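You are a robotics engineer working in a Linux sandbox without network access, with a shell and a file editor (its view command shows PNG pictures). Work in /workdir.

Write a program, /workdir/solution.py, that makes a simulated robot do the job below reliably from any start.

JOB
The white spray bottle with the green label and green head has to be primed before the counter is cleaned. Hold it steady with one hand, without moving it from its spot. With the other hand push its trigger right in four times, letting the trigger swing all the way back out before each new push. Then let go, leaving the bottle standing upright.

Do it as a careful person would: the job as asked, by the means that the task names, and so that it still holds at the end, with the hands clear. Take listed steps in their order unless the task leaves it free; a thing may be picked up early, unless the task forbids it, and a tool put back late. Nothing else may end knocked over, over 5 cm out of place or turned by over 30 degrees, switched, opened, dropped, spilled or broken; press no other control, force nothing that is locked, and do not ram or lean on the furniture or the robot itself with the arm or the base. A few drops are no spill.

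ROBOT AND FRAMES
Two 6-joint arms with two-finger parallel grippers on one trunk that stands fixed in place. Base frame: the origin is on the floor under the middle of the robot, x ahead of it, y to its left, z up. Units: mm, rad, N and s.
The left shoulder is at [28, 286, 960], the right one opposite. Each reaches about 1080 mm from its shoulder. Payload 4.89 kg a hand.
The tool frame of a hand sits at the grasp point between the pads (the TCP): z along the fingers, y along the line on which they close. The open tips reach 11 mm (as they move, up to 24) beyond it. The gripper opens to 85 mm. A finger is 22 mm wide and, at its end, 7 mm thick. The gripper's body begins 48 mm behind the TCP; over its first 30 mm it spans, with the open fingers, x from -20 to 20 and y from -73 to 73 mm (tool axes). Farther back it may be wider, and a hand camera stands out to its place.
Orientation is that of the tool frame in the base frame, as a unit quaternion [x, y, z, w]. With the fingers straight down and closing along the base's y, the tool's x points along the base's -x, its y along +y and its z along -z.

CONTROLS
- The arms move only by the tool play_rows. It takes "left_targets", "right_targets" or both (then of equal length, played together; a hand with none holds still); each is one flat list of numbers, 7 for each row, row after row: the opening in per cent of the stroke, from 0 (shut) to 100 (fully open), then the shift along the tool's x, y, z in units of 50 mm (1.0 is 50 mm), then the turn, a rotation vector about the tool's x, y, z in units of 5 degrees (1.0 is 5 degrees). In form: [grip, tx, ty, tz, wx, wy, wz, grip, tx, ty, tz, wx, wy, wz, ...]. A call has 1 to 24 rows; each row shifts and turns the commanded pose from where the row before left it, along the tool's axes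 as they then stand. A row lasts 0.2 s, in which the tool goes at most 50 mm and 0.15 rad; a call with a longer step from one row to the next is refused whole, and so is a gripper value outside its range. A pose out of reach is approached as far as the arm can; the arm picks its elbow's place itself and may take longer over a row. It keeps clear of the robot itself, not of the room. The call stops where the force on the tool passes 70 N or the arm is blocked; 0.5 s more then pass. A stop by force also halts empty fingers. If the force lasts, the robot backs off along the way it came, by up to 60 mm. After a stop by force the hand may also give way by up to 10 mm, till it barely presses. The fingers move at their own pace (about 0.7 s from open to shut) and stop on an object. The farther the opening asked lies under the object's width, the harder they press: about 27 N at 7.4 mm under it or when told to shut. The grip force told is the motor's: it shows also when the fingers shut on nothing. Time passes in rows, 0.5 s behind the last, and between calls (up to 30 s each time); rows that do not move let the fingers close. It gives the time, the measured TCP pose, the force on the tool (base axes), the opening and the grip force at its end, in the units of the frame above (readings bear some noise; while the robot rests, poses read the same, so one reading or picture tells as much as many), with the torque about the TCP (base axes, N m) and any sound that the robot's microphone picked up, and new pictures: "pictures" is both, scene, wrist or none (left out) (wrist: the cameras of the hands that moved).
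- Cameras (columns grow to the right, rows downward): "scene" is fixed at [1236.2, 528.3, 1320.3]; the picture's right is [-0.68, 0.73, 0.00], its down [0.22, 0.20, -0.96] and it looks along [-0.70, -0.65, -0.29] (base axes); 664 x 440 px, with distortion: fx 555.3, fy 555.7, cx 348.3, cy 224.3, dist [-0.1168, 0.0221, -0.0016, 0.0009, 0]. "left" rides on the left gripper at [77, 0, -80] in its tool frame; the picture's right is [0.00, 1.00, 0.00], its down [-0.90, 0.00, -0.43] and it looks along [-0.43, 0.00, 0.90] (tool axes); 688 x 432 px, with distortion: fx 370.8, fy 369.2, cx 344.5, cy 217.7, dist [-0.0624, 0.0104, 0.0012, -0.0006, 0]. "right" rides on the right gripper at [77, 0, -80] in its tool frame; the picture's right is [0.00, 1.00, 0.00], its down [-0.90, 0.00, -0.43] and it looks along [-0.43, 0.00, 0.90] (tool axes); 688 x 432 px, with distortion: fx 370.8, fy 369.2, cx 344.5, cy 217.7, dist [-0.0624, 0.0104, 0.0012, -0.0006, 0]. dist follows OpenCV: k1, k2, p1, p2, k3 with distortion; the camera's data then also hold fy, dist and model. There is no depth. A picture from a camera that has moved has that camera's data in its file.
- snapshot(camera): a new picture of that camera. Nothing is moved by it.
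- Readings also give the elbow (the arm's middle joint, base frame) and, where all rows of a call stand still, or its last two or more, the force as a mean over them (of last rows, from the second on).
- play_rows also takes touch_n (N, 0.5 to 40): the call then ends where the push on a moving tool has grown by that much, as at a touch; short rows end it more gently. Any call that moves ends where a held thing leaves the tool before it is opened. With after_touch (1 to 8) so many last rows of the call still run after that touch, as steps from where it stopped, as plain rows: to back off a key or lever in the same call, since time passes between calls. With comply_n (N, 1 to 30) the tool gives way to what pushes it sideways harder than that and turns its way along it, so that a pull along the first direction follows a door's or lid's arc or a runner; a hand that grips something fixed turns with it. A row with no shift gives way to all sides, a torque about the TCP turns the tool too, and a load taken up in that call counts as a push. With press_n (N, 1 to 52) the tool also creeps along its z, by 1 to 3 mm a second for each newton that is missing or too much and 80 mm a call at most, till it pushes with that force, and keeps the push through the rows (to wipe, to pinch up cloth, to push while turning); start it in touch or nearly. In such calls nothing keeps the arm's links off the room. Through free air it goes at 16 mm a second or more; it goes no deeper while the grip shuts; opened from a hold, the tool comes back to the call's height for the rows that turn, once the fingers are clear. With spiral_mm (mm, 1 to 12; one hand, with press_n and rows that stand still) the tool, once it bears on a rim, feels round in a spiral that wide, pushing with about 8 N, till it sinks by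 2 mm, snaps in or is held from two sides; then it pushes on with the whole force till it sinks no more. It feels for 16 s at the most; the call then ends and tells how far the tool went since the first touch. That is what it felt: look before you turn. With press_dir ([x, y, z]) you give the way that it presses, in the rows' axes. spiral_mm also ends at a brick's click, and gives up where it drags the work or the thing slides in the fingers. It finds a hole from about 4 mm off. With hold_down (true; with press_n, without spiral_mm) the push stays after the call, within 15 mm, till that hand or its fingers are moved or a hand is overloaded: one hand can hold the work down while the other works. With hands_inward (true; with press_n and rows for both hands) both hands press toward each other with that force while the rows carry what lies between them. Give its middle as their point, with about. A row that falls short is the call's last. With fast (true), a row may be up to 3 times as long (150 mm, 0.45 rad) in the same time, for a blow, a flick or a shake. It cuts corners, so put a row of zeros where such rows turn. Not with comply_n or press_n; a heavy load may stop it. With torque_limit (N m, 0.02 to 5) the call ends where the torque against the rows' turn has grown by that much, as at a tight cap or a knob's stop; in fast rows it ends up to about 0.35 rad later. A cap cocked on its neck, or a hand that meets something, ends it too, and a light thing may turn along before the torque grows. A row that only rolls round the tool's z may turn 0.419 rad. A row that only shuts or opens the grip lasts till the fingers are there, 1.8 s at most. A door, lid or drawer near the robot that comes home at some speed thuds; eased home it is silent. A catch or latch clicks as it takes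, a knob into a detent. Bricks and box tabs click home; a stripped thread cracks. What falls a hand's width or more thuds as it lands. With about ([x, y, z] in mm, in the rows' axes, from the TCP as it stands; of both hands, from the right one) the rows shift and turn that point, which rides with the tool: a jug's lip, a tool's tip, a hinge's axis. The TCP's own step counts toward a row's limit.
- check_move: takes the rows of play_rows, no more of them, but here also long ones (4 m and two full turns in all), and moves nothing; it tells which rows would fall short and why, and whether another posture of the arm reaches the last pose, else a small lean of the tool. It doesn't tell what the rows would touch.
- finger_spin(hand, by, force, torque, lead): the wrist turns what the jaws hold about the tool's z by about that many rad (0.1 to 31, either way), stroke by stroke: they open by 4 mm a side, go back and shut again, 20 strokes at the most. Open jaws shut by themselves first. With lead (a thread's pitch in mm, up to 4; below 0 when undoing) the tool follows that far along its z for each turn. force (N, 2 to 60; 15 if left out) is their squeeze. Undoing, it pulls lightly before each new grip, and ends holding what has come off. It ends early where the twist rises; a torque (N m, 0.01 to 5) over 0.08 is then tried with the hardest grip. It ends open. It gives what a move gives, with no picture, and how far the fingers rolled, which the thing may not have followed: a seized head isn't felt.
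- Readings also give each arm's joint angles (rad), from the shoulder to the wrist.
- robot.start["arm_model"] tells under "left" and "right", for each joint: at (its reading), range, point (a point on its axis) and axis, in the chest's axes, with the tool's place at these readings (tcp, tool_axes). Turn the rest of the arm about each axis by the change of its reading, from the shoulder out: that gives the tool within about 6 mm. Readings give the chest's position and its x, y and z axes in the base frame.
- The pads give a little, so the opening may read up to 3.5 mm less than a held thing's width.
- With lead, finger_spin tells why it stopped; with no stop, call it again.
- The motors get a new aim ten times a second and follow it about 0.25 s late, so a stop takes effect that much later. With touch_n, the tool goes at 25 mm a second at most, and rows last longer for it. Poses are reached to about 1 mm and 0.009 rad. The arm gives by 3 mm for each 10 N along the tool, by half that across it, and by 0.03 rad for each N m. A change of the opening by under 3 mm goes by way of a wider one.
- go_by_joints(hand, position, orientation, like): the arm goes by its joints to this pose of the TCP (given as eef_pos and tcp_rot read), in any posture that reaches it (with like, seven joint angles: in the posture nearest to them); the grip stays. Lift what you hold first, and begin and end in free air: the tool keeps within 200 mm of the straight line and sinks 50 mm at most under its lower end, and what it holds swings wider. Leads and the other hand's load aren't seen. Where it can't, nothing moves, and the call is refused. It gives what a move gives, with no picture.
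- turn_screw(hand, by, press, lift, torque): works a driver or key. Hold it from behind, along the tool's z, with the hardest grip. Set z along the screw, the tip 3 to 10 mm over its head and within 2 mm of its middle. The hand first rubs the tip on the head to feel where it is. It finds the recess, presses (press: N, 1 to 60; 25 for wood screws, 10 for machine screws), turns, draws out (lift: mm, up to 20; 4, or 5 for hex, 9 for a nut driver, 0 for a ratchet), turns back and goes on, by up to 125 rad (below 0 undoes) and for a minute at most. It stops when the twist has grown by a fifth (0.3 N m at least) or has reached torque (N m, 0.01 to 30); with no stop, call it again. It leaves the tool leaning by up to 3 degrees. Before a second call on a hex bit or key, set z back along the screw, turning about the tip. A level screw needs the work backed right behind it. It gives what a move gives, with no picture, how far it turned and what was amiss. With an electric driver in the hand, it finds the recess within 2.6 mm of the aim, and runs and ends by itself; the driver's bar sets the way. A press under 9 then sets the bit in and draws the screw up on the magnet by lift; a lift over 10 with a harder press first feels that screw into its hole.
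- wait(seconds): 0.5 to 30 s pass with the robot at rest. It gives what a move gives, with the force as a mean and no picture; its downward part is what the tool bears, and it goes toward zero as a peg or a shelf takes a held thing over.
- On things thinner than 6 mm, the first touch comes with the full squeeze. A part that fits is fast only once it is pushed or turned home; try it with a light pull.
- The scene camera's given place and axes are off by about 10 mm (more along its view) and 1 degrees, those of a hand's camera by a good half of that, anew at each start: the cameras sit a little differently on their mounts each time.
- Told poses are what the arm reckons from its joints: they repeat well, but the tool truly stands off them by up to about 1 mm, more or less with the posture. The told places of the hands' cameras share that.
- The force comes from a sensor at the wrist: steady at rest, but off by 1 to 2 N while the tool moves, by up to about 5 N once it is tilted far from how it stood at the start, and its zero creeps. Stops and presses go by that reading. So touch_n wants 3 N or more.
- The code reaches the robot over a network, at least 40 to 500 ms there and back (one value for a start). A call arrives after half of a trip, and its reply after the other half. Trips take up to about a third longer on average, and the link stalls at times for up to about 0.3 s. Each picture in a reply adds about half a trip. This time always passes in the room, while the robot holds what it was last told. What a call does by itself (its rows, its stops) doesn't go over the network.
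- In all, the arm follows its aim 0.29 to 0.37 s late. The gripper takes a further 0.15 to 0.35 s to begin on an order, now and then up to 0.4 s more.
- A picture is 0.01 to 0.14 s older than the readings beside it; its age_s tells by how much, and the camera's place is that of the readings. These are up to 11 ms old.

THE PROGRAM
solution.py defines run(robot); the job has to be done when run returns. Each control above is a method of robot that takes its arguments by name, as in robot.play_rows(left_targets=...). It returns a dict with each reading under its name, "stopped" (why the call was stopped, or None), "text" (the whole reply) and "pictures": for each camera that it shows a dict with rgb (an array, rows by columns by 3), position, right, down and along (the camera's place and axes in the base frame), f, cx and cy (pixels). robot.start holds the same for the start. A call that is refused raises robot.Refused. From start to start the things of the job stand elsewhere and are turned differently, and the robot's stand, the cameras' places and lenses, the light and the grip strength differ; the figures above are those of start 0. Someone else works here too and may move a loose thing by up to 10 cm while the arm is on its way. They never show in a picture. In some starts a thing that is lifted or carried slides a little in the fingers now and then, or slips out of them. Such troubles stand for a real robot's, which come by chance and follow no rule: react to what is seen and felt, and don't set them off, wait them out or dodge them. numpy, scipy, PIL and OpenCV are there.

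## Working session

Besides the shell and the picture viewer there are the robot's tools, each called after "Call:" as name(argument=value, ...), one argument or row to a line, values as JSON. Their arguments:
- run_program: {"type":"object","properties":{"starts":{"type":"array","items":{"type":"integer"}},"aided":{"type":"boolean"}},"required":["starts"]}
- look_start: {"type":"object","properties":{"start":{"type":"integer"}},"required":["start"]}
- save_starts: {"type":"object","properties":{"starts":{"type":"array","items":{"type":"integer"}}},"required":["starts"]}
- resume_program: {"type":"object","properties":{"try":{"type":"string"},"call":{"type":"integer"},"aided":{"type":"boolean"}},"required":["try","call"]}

Start 0 reads:
t: 0.0
left_eef_pos: [432.6, 193.9, 1229.5]
left_tcp_rot: [0.0, 1.0, 0.0, 0.0]
left_ft_force: [0.0, 0.0, 0.0]
left_moment: [0.0, 0.0, 0.0]
left_finger_gap: 85.3
left_grasp_force: 0.0
left_joint angles: [0.232, -0.157, 0.0, 1.492, 1.335, 1.571, 0.232]
left_elbow: [-5.9, 429.1, 1380.0]
right_eef_pos: [536.6, -160.2, 1160.1]
right_tcp_rot: [0.0, 1.0, 0.0, -0.001]
right_ft_force: [0.0, 0.0, 0.0]
right_moment: [0.0, 0.0, 0.0]
right_finger_gap: 85.3
right_grasp_force: 0.1
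right_joint angles: [0.25, 0.082, 0.0, 1.442, 1.52, 1.569, 0.25]
right_elbow: [92.0, -404.9, 1383.9]
chest position: [-0.1, 0.0, 960.0]
chest axes: [[1.0, 0.0, 0.0], [0.0, 1.0, 0.0], [0.0, 0.0, 1.0]]
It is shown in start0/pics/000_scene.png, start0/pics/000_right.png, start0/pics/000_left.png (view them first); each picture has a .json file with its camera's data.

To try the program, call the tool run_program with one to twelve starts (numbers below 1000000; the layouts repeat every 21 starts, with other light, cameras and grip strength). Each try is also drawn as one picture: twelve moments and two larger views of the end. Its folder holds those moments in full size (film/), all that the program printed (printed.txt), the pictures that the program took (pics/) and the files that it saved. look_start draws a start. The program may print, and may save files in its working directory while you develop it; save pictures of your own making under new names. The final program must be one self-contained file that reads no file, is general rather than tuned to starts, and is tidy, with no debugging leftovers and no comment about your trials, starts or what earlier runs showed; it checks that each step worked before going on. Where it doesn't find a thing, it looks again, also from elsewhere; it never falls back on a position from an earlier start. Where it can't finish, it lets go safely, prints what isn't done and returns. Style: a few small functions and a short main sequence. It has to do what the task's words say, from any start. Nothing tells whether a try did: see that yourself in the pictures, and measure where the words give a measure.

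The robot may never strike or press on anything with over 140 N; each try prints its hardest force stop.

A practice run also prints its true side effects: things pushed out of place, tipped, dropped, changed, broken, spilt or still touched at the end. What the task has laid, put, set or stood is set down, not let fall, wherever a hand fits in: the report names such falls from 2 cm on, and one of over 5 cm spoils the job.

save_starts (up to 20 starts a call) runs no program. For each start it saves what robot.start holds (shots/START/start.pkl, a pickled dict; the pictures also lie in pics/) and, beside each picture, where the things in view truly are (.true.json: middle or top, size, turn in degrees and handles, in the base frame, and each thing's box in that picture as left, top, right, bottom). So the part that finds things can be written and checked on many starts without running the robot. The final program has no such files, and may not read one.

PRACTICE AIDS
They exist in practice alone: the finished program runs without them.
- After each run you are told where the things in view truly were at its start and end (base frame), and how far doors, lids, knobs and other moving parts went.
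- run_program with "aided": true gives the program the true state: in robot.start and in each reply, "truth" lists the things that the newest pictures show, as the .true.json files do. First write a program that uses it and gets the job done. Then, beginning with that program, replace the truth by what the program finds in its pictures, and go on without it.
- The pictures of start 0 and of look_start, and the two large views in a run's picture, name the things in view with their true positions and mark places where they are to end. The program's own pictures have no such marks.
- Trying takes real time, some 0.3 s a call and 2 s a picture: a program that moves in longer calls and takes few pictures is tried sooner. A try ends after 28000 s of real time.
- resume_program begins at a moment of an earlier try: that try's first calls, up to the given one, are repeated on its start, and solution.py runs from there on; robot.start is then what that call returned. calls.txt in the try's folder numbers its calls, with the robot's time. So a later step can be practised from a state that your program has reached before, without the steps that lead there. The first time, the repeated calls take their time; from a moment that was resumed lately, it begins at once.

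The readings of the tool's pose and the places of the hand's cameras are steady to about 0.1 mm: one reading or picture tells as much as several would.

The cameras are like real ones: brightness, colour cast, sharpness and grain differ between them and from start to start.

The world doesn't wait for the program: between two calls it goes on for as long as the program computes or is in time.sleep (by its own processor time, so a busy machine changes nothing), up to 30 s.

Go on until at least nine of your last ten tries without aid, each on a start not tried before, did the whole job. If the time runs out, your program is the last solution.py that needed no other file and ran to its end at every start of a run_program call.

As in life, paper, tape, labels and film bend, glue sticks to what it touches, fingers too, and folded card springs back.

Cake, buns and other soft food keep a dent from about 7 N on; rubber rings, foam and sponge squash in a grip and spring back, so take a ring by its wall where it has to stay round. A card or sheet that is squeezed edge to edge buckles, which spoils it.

```bash
cd /workdir; ls -laR . | head -50; cat start0/pics/*.json; nproc; python3 -V
```

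```text
.:
total 16
drwxr-xr-x  4 agent agent 4096 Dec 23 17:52 .
drwxr-xr-x 22 root  root  4096 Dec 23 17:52 ..
drwxr-xr-x  2 agent agent 4096 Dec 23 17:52 pics
drwxr-xr-x  3 agent agent 4096 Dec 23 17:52 start0

./pics:
total 8
drwxr-xr-x 2 agent agent 4096 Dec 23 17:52 .
drwxr-xr-x 4 agent agent 4096 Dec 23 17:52 ..

./start0:
total 12
drwxr-xr-x 3 agent agent 4096 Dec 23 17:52 .
drwxr-xr-x 4 agent agent 4096 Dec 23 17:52 ..
drwxr-xr-x 2 agent agent 4096 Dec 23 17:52 pics

./start0/pics:
total 1060
drwxr-xr-x 2 agent agent   4096 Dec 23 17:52 .
drwxr-xr-x 3 agent agent   4096 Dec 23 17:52 ..
-rw-r--r-- 1 agent agent    273 Jan  1  1970 000_left.json
-rw-r--r-- 1 agent agent 341284 Jan  1  1970 000_left.png
-rw-r--r-- 1 agent agent    272 Jan  1  1970 000_right.json
-rw-r--r-- 1 agent agent 309064 Jan  1  1970 000_right.png
-rw-r--r-- 1 agent agent    274 Jan  1  1970 000_scene.json
-rw-r--r-- 1 agent agent 407690 Jan  1  1970 000_scene.png
{"position": [355.3, 195.5, 1309.2], "right": [0.0004, 1.0, -0.0014], "down": [0.9022, 0.0003, 0.4314], "along": [0.4314, -0.0015, -0.9022], "f": 370.8, "cx": 344.5, "cy": 217.7, "fy": 369.2, "dist": [-0.0624, 0.0104, 0.0012, -0.0006, 0], "model": "radial", "age_s": 0.028}{"position": [459.3, -160.8, 1239.5], "right": [0.0001, 1.0, 0.0002], "down": [0.9032, -0.0002, 0.4293], "along": [0.4293, 0.0001, -0.9032], "f": 370.8, "cx": 344.5, "cy": 217.7, "fy": 369.2, "dist": [-0.0624, 0.0104, 0.0012, -0.0006, 0], "model": "radial", "age_s": 0.04}{"position": [1236.2, 528.3, 1320.3], "right": [-0.678, 0.735, 0.0], "down": [0.2167, 0.1999, -0.9555], "along": [-0.7024, -0.6479, -0.2948], "f": 555.3, "cx": 348.3, "cy": 224.3, "fy": 555.7, "dist": [-0.1168, 0.0221, -0.0016, 0.0009, 0], "model": "radial", "age_s": 0.021}2
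Python 3.13.15
```

View /workdir/start0/pics/000_scene.png

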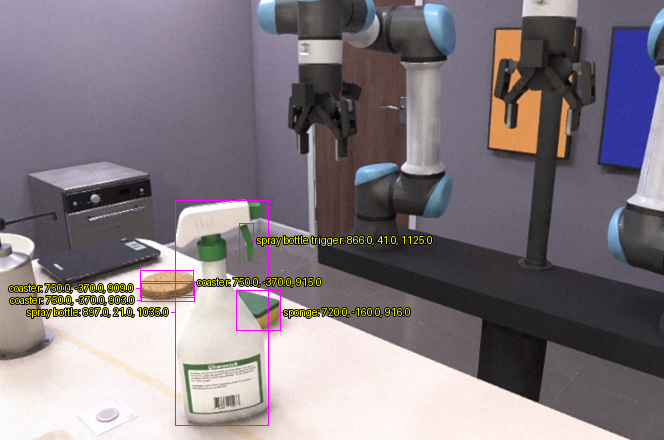

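View /workdir/start0/pics/000_right.png

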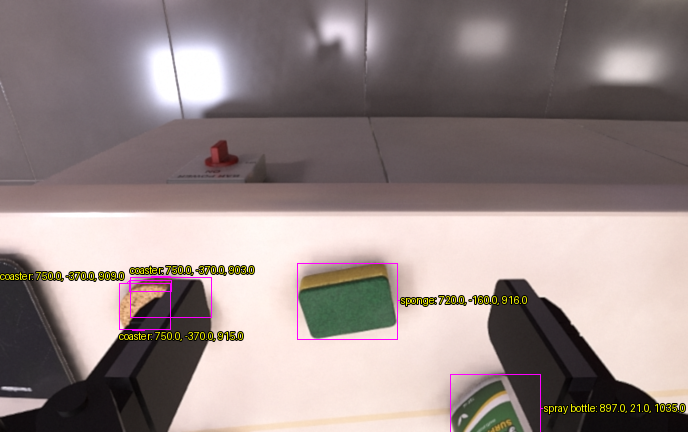

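View /workdir/start0/pics/000_left.png

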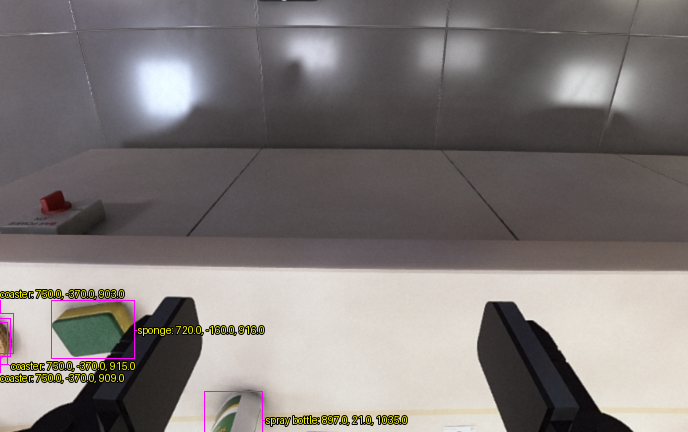

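Call:
save_starts(
  starts=[0,1,2,3,4,5,6,7,8,9,10,11,12,13,14,15,16,17,18,19],
)

```text
shots/0: start.pkl, pics/000_scene.true.json, pics/000_right.true.json, pics/000_left.true.json
shots/1: start.pkl, pics/000_scene.true.json, pics/000_right.true.json, pics/000_left.true.json
shots/2: start.pkl, pics/000_scene.true.json, pics/000_right.true.json, pics/000_left.true.json
shots/3: start.pkl, pics/000_scene.true.json, pics/000_right.true.json, pics/000_left.true.json
shots/4: start.pkl, pics/000_scene.true.json, pics/000_right.true.json, pics/000_left.true.json
shots/5: start.pkl, pics/000_scene.true.json, pics/000_right.true.json, pics/000_left.true.json
shots/6: start.pkl, pics/000_scene.true.json, pics/000_right.true.json, pics/000_left.true.json
shots/7: start.pkl, pics/000_scene.true.json, pics/000_right.true.json, pics/000_left.true.json
shots/8: start.pkl, pics/000_scene.true.json, pics/000_right.true.json, pics/000_left.true.json
shots/9: start.pkl, pics/000_scene.true.json, pics/000_right.true.json, pics/000_left.true.json
shots/10: start.pkl, pics/000_scene.true.json, pics/000_right.true.json, pics/000_left.true.json
shots/11: start.pkl, pics/000_scene.true.json, pics/000_right.true.json, pics/000_left.true.json
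shots/12: start.pkl, pics/000_scene.true.json, pics/000_right.true.json, pics/000_left.true.json
shots/13: start.pkl, pics/000_scene.true.json, pics/000_right.true.json, pics/000_left.true.json
shots/14: start.pkl, pics/000_scene.true.json, pics/000_right.true.json, pics/000_left.true.json
shots/15: start.pkl, pics/000_scene.true.json, pics/000_right.true.json, pics/000_left.true.json
shots/16: start.pkl, pics/000_scene.true.json, pics/000_right.true.json, pics/000_left.true.json
shots/17: start.pkl, pics/000_scene.true.json, pics/000_right.true.json, pics/000_left.true.json
shots/18: start.pkl, pics/000_scene.true.json, pics/000_right.true.json, pics/000_left.true.json
shots/19: start.pkl, pics/000_scene.true.json, pics/000_right.true.json, pics/000_left.true.json
```

Call:
save_starts(
  starts=[20,21,22,23,24,25,26,27,28,29,30,31,32,33,34,35,36,37,38,39],
)

```text
shots/20: start.pkl, pics/000_scene.true.json, pics/000_right.true.json, pics/000_left.true.json
shots/21: start.pkl, pics/000_scene.true.json, pics/000_right.true.json, pics/000_left.true.json
shots/22: start.pkl, pics/000_scene.true.json, pics/000_right.true.json, pics/000_left.true.json
shots/23: start.pkl, pics/000_scene.true.json, pics/000_right.true.json, pics/000_left.true.json
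shots/24: start.pkl, pics/000_scene.true.json, pics/000_right.true.json, pics/000_left.true.json
shots/25: start.pkl, pics/000_scene.true.json, pics/000_right.true.json, pics/000_left.true.json
shots/26: start.pkl, pics/000_scene.true.json, pics/000_right.true.json, pics/000_left.true.json
shots/27: start.pkl, pics/000_scene.true.json, pics/000_right.true.json, pics/000_left.true.json
shots/28: start.pkl, pics/000_scene.true.json, pics/000_right.true.json, pics/000_left.true.json
shots/29: start.pkl, pics/000_scene.true.json, pics/000_right.true.json, pics/000_left.true.json
shots/30: start.pkl, pics/000_scene.true.json, pics/000_right.true.json, pics/000_left.true.json
shots/31: start.pkl, pics/000_scene.true.json, pics/000_right.true.json, pics/000_left.true.json
shots/32: start.pkl, pics/000_scene.true.json, pics/000_right.true.json, pics/000_left.true.json
shots/33: start.pkl, pics/000_scene.true.json, pics/000_right.true.json, pics/000_left.true.json
shots/34: start.pkl, pics/000_scene.true.json, pics/000_right.true.json, pics/000_left.true.json
shots/35: start.pkl, pics/000_scene.true.json, pics/000_right.true.json, pics/000_left.true.json
shots/36: start.pkl, pics/000_scene.true.json, pics/000_right.true.json, pics/000_left.true.json
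shots/37: start.pkl, pics/000_scene.true.json, pics/000_right.true.json, pics/000_left.true.json
shots/38: start.pkl, pics/000_scene.true.json, pics/000_right.true.json, pics/000_left.true.json
shots/39: start.pkl, pics/000_scene.true.json, pics/000_right.true.json, pics/000_left.true.json
```

```bash
cd /workdir; ls -R shots/0; cat shots/0/pics/000_scene.true.json; python3 -c "
import pickle,pprint
s=pickle.load(open('shots/0/start.pkl','rb'))
for k,v in s.items():
    if k=='pictures':
        for c,p in v.items(): print(c,{a:(b if a!='rgb' else b.shape) for a,b in p.items()})
    else: print(k); pprint.pprint(v,width=200)
"; pip list 2>/dev/null
```

```text
shots/0:
pics
start.pkl

shots/0/pics:
000_left.json
000_left.png
000_left.true.json
000_right.json
000_right.png
000_right.true.json
000_scene.json
000_scene.png
000_scene.true.json
{"time_s": 0.0, "things": [{"name": "spray bottle", "centre": [897.0, 21.0, 1035.0], "size": [111.0, 58.0, 270.0], "yaw": -32.0, "tilt": 0, "foot_top_z": [900.0, 1170.0], "box": [175, 200, 268, 425]}, {"name": "spray bottle trigger", "centre": [866.0, 41.0, 1125.0], "handles": [[860.0, 45.0, 1120.0]], "moves": "turns", "axis": [-0.54, -0.84, 0.0], "pivot": [869.0, 39.0, 1148.0], "now": -0.0, "shut_open": [0.0, 20.0], "box": [239, 223, 253, 261]}, {"name": "sponge", "centre": [720.0, -160.0, 916.0], "corners": [[759.0, -198.0, 903.0], [740.0, -110.0, 903.0], [681.0, -122.0, 903.0], [700.0, -210.0, 929.0]], "top_z": 932.0, "box": [236, 290, 280, 330]}, {"name": "coaster", "centre": [750.0, -370.0, 915.0], "size": [100.0, 100.0, 6.0], "yaw": -76.0, "tilt": 0, "foot_top_z": [912.0, 918.0], "box": [140, 270, 193, 295]}, {"name": "coaster", "centre": [750.0, -370.0, 909.0], "size": [100.0, 100.0, 6.0], "yaw": -83.0, "tilt": 0, "foot_top_z":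 [906.0, 912.0], "box": [140, 281, 194, 297]}, {"name": "coaster", "centre": [750.0, -370.0, 903.0], "size": [100.0, 100.0, 6.0], "yaw": -90.0, "tilt": 0, "foot_top_z": [900.0, 906.0], "box": [141, 283, 194, 301]}]}stopped
None
text
('t: 0.0\n'
 'left_eef_pos: [432.6, 193.9, 1229.5]\n'
 'left_tcp_rot: [0.0, 1.0, 0.0, 0.0]\n'
 'left_ft_force: [0.0, 0.0, 0.0]\n'
 'left_moment: [0.0, 0.0, 0.0]\n'
 'left_finger_gap: 85.3\n'
 'left_grasp_force: 0.0\n'
 'left_joint angles: [0.232, -0.157, 0.0, 1.492, 1.335, 1.571, 0.232]\n'
 'left_elbow: [-5.9, 429.1, 1380.0]\n'
 'right_eef_pos: [536.6, -160.2, 1160.1]\n'
 'right_tcp_rot: [0.0, 1.0, 0.0, -0.001]\n'
 'right_ft_force: [0.0, 0.0, 0.0]\n'
 'right_moment: [0.0, 0.0, 0.0]\n'
 'right_finger_gap: 85.3\n'
 'right_grasp_force: 0.1\n'
 'right_joint angles: [0.25, 0.082, 0.0, 1.442, 1.52, 1.569, 0.25]\n'
 'right_elbow: [92.0, -404.9, 1383.9]\n'
 'chest position: [-0.1, 0.0, 960.0]\n'
 'chest axes: [[1.0, 0.0, 0.0], [0.0, 1.0, 0.0], [0.0, 0.0, 1.0]]')
t
0.0
left_eef_pos
[432.6, 193.9, 1229.5]
left_tcp_rot
[0.0, 1.0, 0.0, 0.0]
left_ft_force
[0.0, 0.0, 0.0]
left_moment
[0.0, 0.0, 0.0]
left_finger_gap
85.3
left_grasp_force
0.0
left_joint angles
[0.232, -0.157, 0.0, 1.492, 1.335, 1.571, 0.232]
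left_elbow
[-5.9, 429.1, 1380.0]
right_eef_pos
[536.6, -160.2, 1160.1]
right_tcp_rot
[0.0, 1.0, 0.0, -0.001]
right_ft_force
[0.0, 0.0, 0.0]
right_moment
[0.0, 0.0, 0.0]
right_finger_gap
85.3
right_grasp_force
0.1
right_joint angles
[0.25, 0.082, 0.0, 1.442, 1.52, 1.569, 0.25]
right_elbow
[92.0, -404.9, 1383.9]
chest position
[-0.1, 0.0, 960.0]
chest axes
[[1.0, 0.0, 0.0], [0.0, 1.0, 0.0], [0.0, 0.0, 1.0]]
scene {'position': array([1236.2,  528.3, 1320.3]), 'right': array([-0.678,  0.735,  0.   ]), 'down': array([ 0.2167,  0.1999, -0.9555]), 'along': array([-0.7024, -0.6479, -0.2948]), 'f': 555.3, 'cx': 348.3, 'cy': 224.3, 'fy': 555.7, 'dist': array([-0.1168,  0.0221, -0.0016,  0.0009,  0.    ]), 'model': 'radial', 'age_s': 0.021, 'rgb': (440, 664, 3)}
right {'position': array([ 459.3, -160.8, 1239.5]), 'right': array([1.e-04, 1.e+00, 2.e-04]), 'down': array([ 9.032e-01, -2.000e-04,  4.293e-01]), 'along': array([ 4.293e-01,  1.000e-04, -9.032e-01]), 'f': 370.8, 'cx': 344.5, 'cy': 217.7, 'fy': 369.2, 'dist': array([-0.0624,  0.0104,  0.0012, -0.0006,  0.    ]), 'model': 'radial', 'age_s': 0.04, 'rgb': (432, 688, 3)}
left {'position': array([ 355.3,  195.5, 1309.2]), 'right': array([ 4.0e-04,  1.0e+00, -1.4e-03]), 'down': array([9.022e-01, 3.000e-04, 4.314e-01]), 'along': array([ 0.4314, -0.0015, -0.9022]), 'f': 370.8, 'cx': 344.5, 'cy': 217.7, 'fy': 369.2, 'dist': array([-0.0624,  0.0104,  0.0012, -0.0006,  0.    ]), 'model': 'radial', 'age_s': 0.028, 'rgb': (432, 688, 3)}
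arm_model
{'left': {'at': [0.23213, -0.15743, 0.0, 1.49208, 1.33518, 1.57027, 0.23178],
          'axis': [[0.0, 0.0, -1.0], [0.23, 0.9732, 0.0], [0.0, 0.0, 0.0], [0.23, 0.9732, 0.0], [-0.23, -0.9732, 0.0], [0.9732, -0.23, 0.0004], [-0.0003, 0.0005, 1.0]],
          'point': [[60.0, 420.0, 0.0], [28.3, 285.7, 0.0], [28.3, 285.7, 0.0], [-6.4, 428.5, 419.7], [364.5, 340.8, 511.4], [335.3, 217.3, 511.4], [432.6, 194.2, 411.4]],
          'range': [[-2.96706, 2.96706], [-1.65806, 1.95477], [0.0, 0.0], [0.03491, 2.86234], [-1.15192, 4.76475], [-2.96706, 2.96706], [-3.05433, 3.05433]],
          'slides': [False, False, False, False, False, False, False],
          'tcp': [432.7, 194.1, 269.4],
          'tool_axes': [[-1.0, 0.0003, -0.0003], [0.0003, 1.0, -0.0005], [0.0003, -0.0005, -1.0]]},
 'right': {'at': [0.24906, 0.08186, 0.0, 1.44112, 1.52088, 1.56957, 0.24941],
           'axis': [[0.0, 0.0, 1.0], [-0.2465, 0.9691, 0.0], [0.0, 0.0, 0.0], [-0.2465, 0.9691, 0.0], [0.2465, -0.9691, 0.0], [-0.9691, -0.2465, 0.002], [-0.0023, 0.0006, -1.0]],
           'point': [[60.0, -420.0, 0.0], [26.0, -286.3, 0.0], [26.0, -286.3, 0.0], [92.0, -404.6, 423.6], [471.4, -308.1, 442.3], [440.1, -185.0, 442.3], [536.8, -160.3, 342.1]],
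           'range': [[-2.96706, 2.96706], [-1.65806, 1.95477], [0.0, 0.0], [0.03491, 2.86234], [-1.15192, 4.76475], [-2.96706, 2.96706], [-3.05433, 3.05433]],
           'slides': [False, False, False, False, False, False, False],
           'tcp': [536.5, -160.2, 200.1],
           'tool_axes': [[-1.0, 0.0002, 0.0023], [0.0002, 1.0, 0.0006], [-0.0023, 0.0006, -1.0]]}}
```

```bash
cd /workdir; cat > ov.py <<'E'
import pickle,json,numpy as np,cv2
ims=[]
for i in range(40):
    s=pickle.load(open(f'shots/{i}/start.pkl','rb'))
    T=json.load(open(f'shots/{i}/pics/000_scene.true.json'))['things']
    b=[t for t in T if t['name']=='spray bottle']
    tr=[t for t in T if 'trigger' in t['name']]
    print(i,[ (t['centre'],t['size'],t['yaw'],t['foot_top_z']) for t in b],[(t['pivot'],t['handles'],t['shut_open']) for t in tr], np.round(s['pictures']['scene']['position']), s['left_eef_pos'],s['right_eef_pos'], s['chest position'])
    if i<21: print('      ',[(t['name'],t['centre']) for t in T if 'spray' not in t['name']])
    im=s['pictures']['scene']['rgb'].copy()
    cv2.putText(im,str(i),(5,30),0,1,(255,255,0),2)
    ims.append(cv2.resize(im,(664,440)))
for k in range(4):
    sub=ims[k*9:k*9+9]
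    cv2.imwrite(f'ov{k}.png',np.vstack([np.hstack(sub[j*3:j*3+3]) for j in range(3)])[:,:,::-1])
E
python3 ov.py
```

```text
0 [([897.0, 21.0, 1035.0], [111.0, 58.0, 270.0], -32.0, [900.0, 1170.0])] [([869.0, 39.0, 1148.0], [[860.0, 45.0, 1120.0]], [0.0, 20.0])] [1236.  528. 1320.] [432.6, 193.9, 1229.5] [536.6, -160.2, 1160.1] [-0.1, 0.0, 960.0]
       [('sponge', [720.0, -160.0, 916.0]), ('coaster', [750.0, -370.0, 915.0]), ('coaster', [750.0, -370.0, 909.0]), ('coaster', [750.0, -370.0, 903.0])]
1 [([859.0, 214.0, 1035.0], [111.0, 58.0, 270.0], -6.0, [900.0, 1170.0])] [] [  914. -1603.  2141.] [578.5, 394.3, 1168.3] [380.9, -75.0, 1213.4] [-0.0, -0.1, 960.0]
       [('sponge', [670.0, -160.0, 916.0]), ('lane four send button', [911.0, 388.0, 902.0])]
2 [([749.0, 140.0, 1035.0], [111.0, 58.0, 270.0], 148.0, [900.0, 1170.0])] [([777.0, 122.0, 1148.0], [[786.0, 116.0, 1120.0]], [0.0, 20.0])] [  146. -1039.  1836.] [495.0, 374.1, 1193.2] [468.4, -74.2, 1170.1] [-0.0, -0.1, 960.1]
       [('sponge', [770.0, -260.0, 916.0])]
3 [([755.0, -50.0, 1035.0], [111.0, 58.0, 270.0], -105.0, [900.0, 1170.0])] [([763.0, -18.0, 1148.0], [[766.0, -8.0, 1120.0]], [0.0, 20.0])] [1657.   77. 1353.] [446.0, 158.7, 1224.4] [510.1, -233.1, 1153.2] [-0.1, 0.0, 960.0]
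       [('sponge', [670.0, -210.0, 916.0]), ('coaster', [700.0, -420.0, 915.0]), ('coaster', [700.0, -420.0, 909.0]), ('coaster', [700.0, -420.0, 903.0])]
4 [([642.0, -63.0, 1035.0], [111.0, 58.0, 270.0], -64.0, [900.0, 1170.0])] [([628.0, -34.0, 1148.0], [[623.0, -24.0, 1120.0]], [0.0, 20.0])] [1089.  273. 1260.] [541.9, 144.2, 1145.0] [497.3, -258.3, 1192.7] [-0.0, -0.0, 959.9]
       [('sponge', [670.0, -210.0, 916.0]), ('coaster', [700.0, -420.0, 915.0]), ('coaster', [700.0, -420.0, 909.0]), ('coaster', [700.0, -420.0, 903.0])]
5 [([628.0, -55.0, 1035.0], [111.0, 58.0, 270.0], -32.0, [900.0, 1170.0])] [([600.0, -38.0, 1148.0], [[591.0, -32.0, 1120.0]], [0.0, 20.0])] [1036.  418. 1304.] [516.1, 217.3, 1187.0] [553.5, -301.4, 1164.8] [-0.1, -0.0, 960.2]
       [('sponge', [670.0, -210.0, 916.0]), ('coaster', [700.0, -420.0, 915.0]), ('coaster', [700.0, -420.0, 909.0]), ('coaster', [700.0, -420.0, 903.0])]
6 [([818.0, 162.0, 1035.0], [111.0, 58.0, 270.0], 39.0, [900.0, 1170.0])] [([793.0, 142.0, 1148.0], [[784.0, 135.0, 1120.0]], [0.0, 20.0])] [-132. 1675. 2128.] [484.3, 378.9, 1212.2] [470.9, -56.6, 1137.8] [-0.2, -0.0, 959.9]
       [('sponge', [670.0, -210.0, 916.0])]
7 [([900.0, -81.0, 1035.0], [111.0, 58.0, 270.0], -137.0, [900.0, 1170.0])] [([924.0, -59.0, 1148.0], [[932.0, -52.0, 1120.0]], [0.0, 20.0])] [ 207.  782. 1690.] [451.0, 146.9, 1220.5] [516.4, -217.4, 1212.9] [-0.1, -0.1, 960.1]
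       [('sponge', [770.0, -210.0, 916.0])]
8 [([780.0, 104.0, 1035.0], [111.0, 58.0, 270.0], 42.0, [900.0, 1170.0])] [([756.0, 82.0, 1148.0], [[748.0, 75.0, 1120.0]], [0.0, 20.0])] [1268. -277. 1304.] [480.2, 288.8, 1157.3] [457.1, -126.0, 1231.8] [0.1, -0.3, 959.9]
       [('sponge', [670.0, -260.0, 916.0])]
9 [([810.0, 31.0, 1035.0], [111.0, 58.0, 270.0], 16.0, [900.0, 1170.0])] [([778.0, 22.0, 1148.0], [[768.0, 19.0, 1120.0]], [0.0, 20.0])] [ 920. -588. 1403.] [506.4, 239.9, 1162.3] [449.2, -153.6, 1214.9] [-0.1, 0.3, 960.3]
       [('sponge', [670.0, -160.0, 916.0]), ('coaster', [700.0, -370.0, 915.0])]
10 [([849.0, -21.0, 1035.0], [111.0, 58.0, 270.0], -66.0, [900.0, 1170.0])] [([836.0, 9.0, 1148.0], [[832.0, 19.0, 1120.0]], [0.0, 20.0])] [1380.  278. 1251.] [582.3, 188.9, 1138.0] [593.2, -331.5, 1166.2] [-0.0, -0.0, 960.1]
       [('sponge', [770.0, -210.0, 916.0]), ('coaster', [800.0, -420.0, 915.0]), ('coaster', [800.0, -420.0, 909.0]), ('coaster', [800.0, -420.0, 903.0])]
11 [([870.0, -76.0, 1035.0], [111.0, 58.0, 270.0], -71.0, [900.0, 1170.0])] [([859.0, -45.0, 1148.0], [[856.0, -35.0, 1120.0]], [0.0, 20.0])] [1346.  221. 1316.] [454.9, 135.4, 1183.4] [500.2, -253.2, 1231.8] [-0.0, 0.0, 960.2]
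       [('sponge', [720.0, -210.0, 916.0]), ('coaster', [750.0, -420.0, 915.0]), ('coaster', [750.0, -420.0, 909.0]), ('coaster', [750.0, -420.0, 903.0])]
12 [([823.0, 4.0, 1035.0], [111.0, 58.0, 270.0], 24.0, [900.0, 1170.0])] [([793.0, -9.0, 1148.0], [[783.0, -14.0, 1120.0]], [0.0, 20.0])] [1023. -661. 1329.] [521.8, 205.1, 1157.9] [495.8, -261.5, 1176.1] [-0.1, -0.0, 960.2]
       [('sponge', [720.0, -210.0, 916.0]), ('coaster', [750.0, -420.0, 915.0]), ('coaster', [750.0, -420.0, 909.0]), ('coaster', [750.0, -420.0, 903.0])]
13 [([852.0, 131.0, 1035.0], [111.0, 58.0, 270.0], 92.0, [900.0, 1170.0])] [([854.0, 98.0, 1148.0], [[854.0, 87.0, 1120.0]], [0.0, 20.0])] [1368.  319. 1265.] [566.0, 299.4, 1144.6] [545.2, -132.7, 1134.3] [-0.0, -0.0, 960.0]
       [('sponge', [720.0, -160.0, 916.0]), ('coaster', [750.0, -370.0, 915.0]), ('coaster', [750.0, -370.0, 909.0]), ('coaster', [750.0, -370.0, 903.0])]
14 [([780.0, -18.0, 1035.0], [111.0, 58.0, 270.0], -135.0, [900.0, 1170.0])] [([803.0, 4.0, 1148.0], [[811.0, 12.0, 1120.0]], [0.0, 20.0])] [1148. -552. 1310.] [512.9, 226.1, 1172.6] [499.8, -255.0, 1214.9] [-0.0, -0.1, 960.1]
       [('sponge', [670.0, -210.0, 916.0]), ('coaster', [700.0, -420.0, 915.0]), ('coaster', [700.0, -420.0, 909.0]), ('coaster', [700.0, -420.0, 903.0])]
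15 [([824.0, 320.0, 1035.0], [111.0, 58.0, 270.0], -25.0, [900.0, 1170.0])] [([794.0, 333.0, 1148.0], [[784.0, 338.0, 1120.0]], [0.0, 20.0])] [ 922.  916. 1303.] [536.3, 467.6, 1220.8] [473.9, -19.3, 1129.7] [0.1, -0.0, 960.0]
       [('sponge', [720.0, -160.0, 916.0])]
16 [([873.0, -110.0, 1035.0], [111.0, 58.0, 270.0], -30.0, [900.0, 1170.0])] [([845.0, -94.0, 1148.0], [[835.0, -88.0, 1120.0]], [0.0, 20.0])] [ 985.  639. 1300.] [526.7, 191.7, 1201.6] [555.7, -369.5, 1219.4] [0.1, 0.1, 960.0]
       [('coaster', [700.0, -420.0, 915.0]), ('coaster', [700.0, -420.0, 909.0]), ('coaster', [700.0, -420.0, 903.0]), ('sponge', [670.0, -210.0, 916.0]), ('sugar syrup pump', [965.0, -410.0, 1093.0])]
17 [([852.0, -32.0, 1035.0], [111.0, 58.0, 270.0], -154.0, [900.0, 1170.0])] [([881.0, -17.0, 1148.0], [[891.0, -13.0, 1120.0]], [0.0, 20.0])] [ 558.  670. 1414.] [536.1, 163.5, 1125.9] [446.4, -160.5, 1229.5] [0.1, -0.1, 960.1]
       [('sponge', [720.0, -210.0, 916.0])]
18 [([798.0, 107.0, 1035.0], [111.0, 58.0, 270.0], 83.0, [900.0, 1170.0])] [([794.0, 74.0, 1148.0], [[793.0, 63.0, 1120.0]], [0.0, 20.0])] [1353.  -60. 1343.] [472.0, 301.8, 1191.4] [530.8, -180.5, 1144.9] [0.1, -0.1, 960.3]
       [('sponge', [770.0, -160.0, 916.0]), ('coaster', [800.0, -370.0, 915.0]), ('coaster', [800.0, -370.0, 909.0]), ('coaster', [800.0, -370.0, 903.0])]
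19 [([655.0, 211.0, 1035.0], [111.0, 58.0, 270.0], 92.0, [900.0, 1170.0])] [([657.0, 179.0, 1148.0], [[657.0, 168.0, 1120.0]], [0.0, 20.0])] [1509.   90. 1517.] [416.8, 375.8, 1230.4] [474.2, -0.4, 1125.4] [0.3, -0.0, 959.9]
       [('sponge', [720.0, -260.0, 916.0])]
20 [([647.0, 58.0, 1035.0], [111.0, 58.0, 270.0], 89.0, [900.0, 1170.0])] [([647.0, 26.0, 1148.0], [[646.0, 15.0, 1120.0]], [0.0, 20.0])] [1163.   86. 1317.] [502.0, 249.8, 1186.1] [534.1, -169.5, 1154.1] [-0.0, -0.1, 960.0]
       [('sponge', [720.0, -160.0, 916.0]), ('coaster', [750.0, -370.0, 915.0]), ('coaster', [750.0, -370.0, 909.0]), ('coaster', [750.0, -370.0, 903.0])]
21 [([897.0, 21.0, 1035.0], [111.0, 58.0, 270.0], -32.0, [900.0, 1170.0])] [([869.0, 39.0, 1148.0], [[860.0, 44.0, 1120.0]], [0.0, 20.0])] [ 291. -577. 1246.] [552.0, 225.2, 1166.7] [516.0, -218.9, 1164.3] [-0.2, 0.0, 960.1]
22 [([859.0, 214.0, 1035.0], [111.0, 58.0, 270.0], -6.0, [900.0, 1170.0])] [([826.0, 217.0, 1148.0], [[815.0, 218.0, 1120.0]], [0.0, 20.0])] [  791. -1185.  1899.] [617.4, 511.4, 1152.6] [376.9, -92.1, 1224.9] [-0.0, -0.1, 959.9]
23 [([749.0, 140.0, 1035.0], [111.0, 58.0, 270.0], 148.0, [900.0, 1170.0])] [([777.0, 122.0, 1148.0], [[786.0, 116.0, 1120.0]], [0.0, 20.0])] [ -72. -981. 1863.] [442.1, 343.8, 1186.1] [454.1, -138.0, 1222.0] [0.0, -0.1, 960.0]
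24 [([755.0, -50.0, 1035.0], [111.0, 58.0, 270.0], -105.0, [900.0, 1170.0])] [([763.0, -18.0, 1148.0], [[766.0, -8.0, 1120.0]], [0.0, 20.0])] [1294. -224. 1283.] [525.7, 194.7, 1139.0] [516.1, -219.0, 1208.9] [-0.0, -0.1, 960.1]
25 [([642.0, -63.0, 1035.0], [111.0, 58.0, 270.0], -64.0, [900.0, 1170.0])] [([628.0, -34.0, 1148.0], [[623.0, -24.0, 1120.0]], [0.0, 20.0])] [  99. -560. 1374.] [461.9, 107.7, 1203.4] [465.2, -312.9, 1235.4] [0.0, 0.2, 960.1]
26 [([628.0, -55.0, 1035.0], [111.0, 58.0, 270.0], -32.0, [900.0, 1170.0])] [([600.0, -38.0, 1148.0], [[591.0, -32.0, 1120.0]], [0.0, 20.0])] [ 899.  459. 1320.] [454.1, 136.2, 1202.2] [474.0, -298.6, 1179.4] [-0.0, -0.1, 960.0]
27 [([818.0, 162.0, 1035.0], [111.0, 58.0, 270.0], 39.0, [900.0, 1170.0])] [([793.0, 142.0, 1148.0], [[784.0, 135.0, 1120.0]], [0.0, 20.0])] [1131. -447. 1355.] [438.4, 349.2, 1166.6] [544.7, -132.5, 1138.2] [0.1, 0.0, 960.1]
28 [([900.0, -81.0, 1035.0], [111.0, 58.0, 270.0], -137.0, [900.0, 1170.0])] [([924.0, -59.0, 1148.0], [[932.0, -52.0, 1120.0]], [0.0, 20.0])] [1290. -529. 1238.] [532.8, 174.9, 1178.4] [503.8, -246.5, 1194.8] [-0.0, -0.1, 959.8]
29 [([780.0, 104.0, 1035.0], [111.0, 58.0, 270.0], 42.0, [900.0, 1170.0])] [([756.0, 82.0, 1148.0], [[748.0, 75.0, 1120.0]], [0.0, 20.0])] [1234. -394. 1343.] [495.6, 261.4, 1187.5] [605.1, -215.1, 1137.5] [-0.0, 0.0, 960.0]
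30 [([810.0, 31.0, 1035.0], [111.0, 58.0, 270.0], 16.0, [900.0, 1170.0])] [([778.0, 22.0, 1148.0], [[768.0, 19.0, 1120.0]], [0.0, 20.0])] [1052. -545. 1316.] [488.4, 274.4, 1231.6] [540.7, -147.0, 1151.1] [-0.0, 0.0, 960.1]
31 [([849.0, -21.0, 1035.0], [111.0, 58.0, 270.0], -66.0, [900.0, 1170.0])] [([836.0, 9.0, 1148.0], [[832.0, 19.0, 1120.0]], [0.0, 20.0])] [1336.  260. 1344.] [523.9, 199.4, 1184.6] [529.8, -182.7, 1172.7] [-0.0, -0.0, 960.1]
32 [([870.0, -76.0, 1035.0], [111.0, 58.0, 270.0], -71.0, [900.0, 1170.0])] [([859.0, -45.0, 1148.0], [[856.0, -35.0, 1120.0]], [0.0, 20.0])] [1409.  167. 1272.] [528.9, 185.2, 1142.0] [513.5, -224.9, 1207.1] [-0.1, -0.1, 960.0]
33 [([823.0, 4.0, 1035.0], [111.0, 58.0, 270.0], 24.0, [900.0, 1170.0])] [([793.0, -9.0, 1148.0], [[783.0, -14.0, 1120.0]], [0.0, 20.0])] [1162. -498. 1350.] [446.0, 162.1, 1234.7] [438.2, -180.8, 1226.6] [-0.1, -0.0, 960.1]
34 [([852.0, 131.0, 1035.0], [111.0, 58.0, 270.0], 92.0, [900.0, 1170.0])] [([854.0, 98.0, 1148.0], [[854.0, 87.0, 1120.0]], [0.0, 20.0])] [1385.   98. 1275.] [567.9, 335.6, 1177.7] [384.1, -56.7, 1221.4] [-0.0, 0.2, 959.9]
35 [([780.0, -18.0, 1035.0], [111.0, 58.0, 270.0], -135.0, [900.0, 1170.0])] [([803.0, 4.0, 1148.0], [[811.0, 12.0, 1120.0]], [0.0, 20.0])] [1179. -535. 1348.] [531.9, 175.8, 1166.8] [486.3, -279.2, 1229.6] [0.1, -0.1, 959.9]
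36 [([824.0, 320.0, 1035.0], [111.0, 58.0, 270.0], -25.0, [900.0, 1170.0])] [([794.0, 333.0, 1148.0], [[784.0, 338.0, 1120.0]], [0.0, 20.0])] [ 514. -421. 1511.] [426.5, 473.0, 1127.3] [387.7, 19.9, 1204.3] [-0.0, -0.0, 960.0]
37 [([873.0, -110.0, 1035.0], [111.0, 58.0, 270.0], -30.0, [900.0, 1170.0])] [([845.0, -93.0, 1148.0], [[835.0, -88.0, 1120.0]], [0.0, 20.0])] [1411.  654. 1468.] [465.9, 87.8, 1193.1] [510.3, -369.5, 1194.7] [-0.1, 0.1, 959.9]
38 [([852.0, -32.0, 1035.0], [111.0, 58.0, 270.0], -154.0, [900.0, 1170.0])] [([881.0, -17.0, 1148.0], [[891.0, -13.0, 1120.0]], [0.0, 20.0])] [1022. -734. 1252.] [456.9, 127.3, 1181.6] [482.9, -284.1, 1143.7] [0.2, -0.1, 960.2]
39 [([798.0, 107.0, 1035.0], [111.0, 58.0, 270.0], 83.0, [900.0, 1170.0])] [([794.0, 74.0, 1148.0], [[793.0, 63.0, 1120.0]], [0.0, 20.0])] [1417.   95. 1290.] [531.2, 352.9, 1206.9] [527.5, -189.7, 1149.7] [-0.0, 0.0, 960.0]
```

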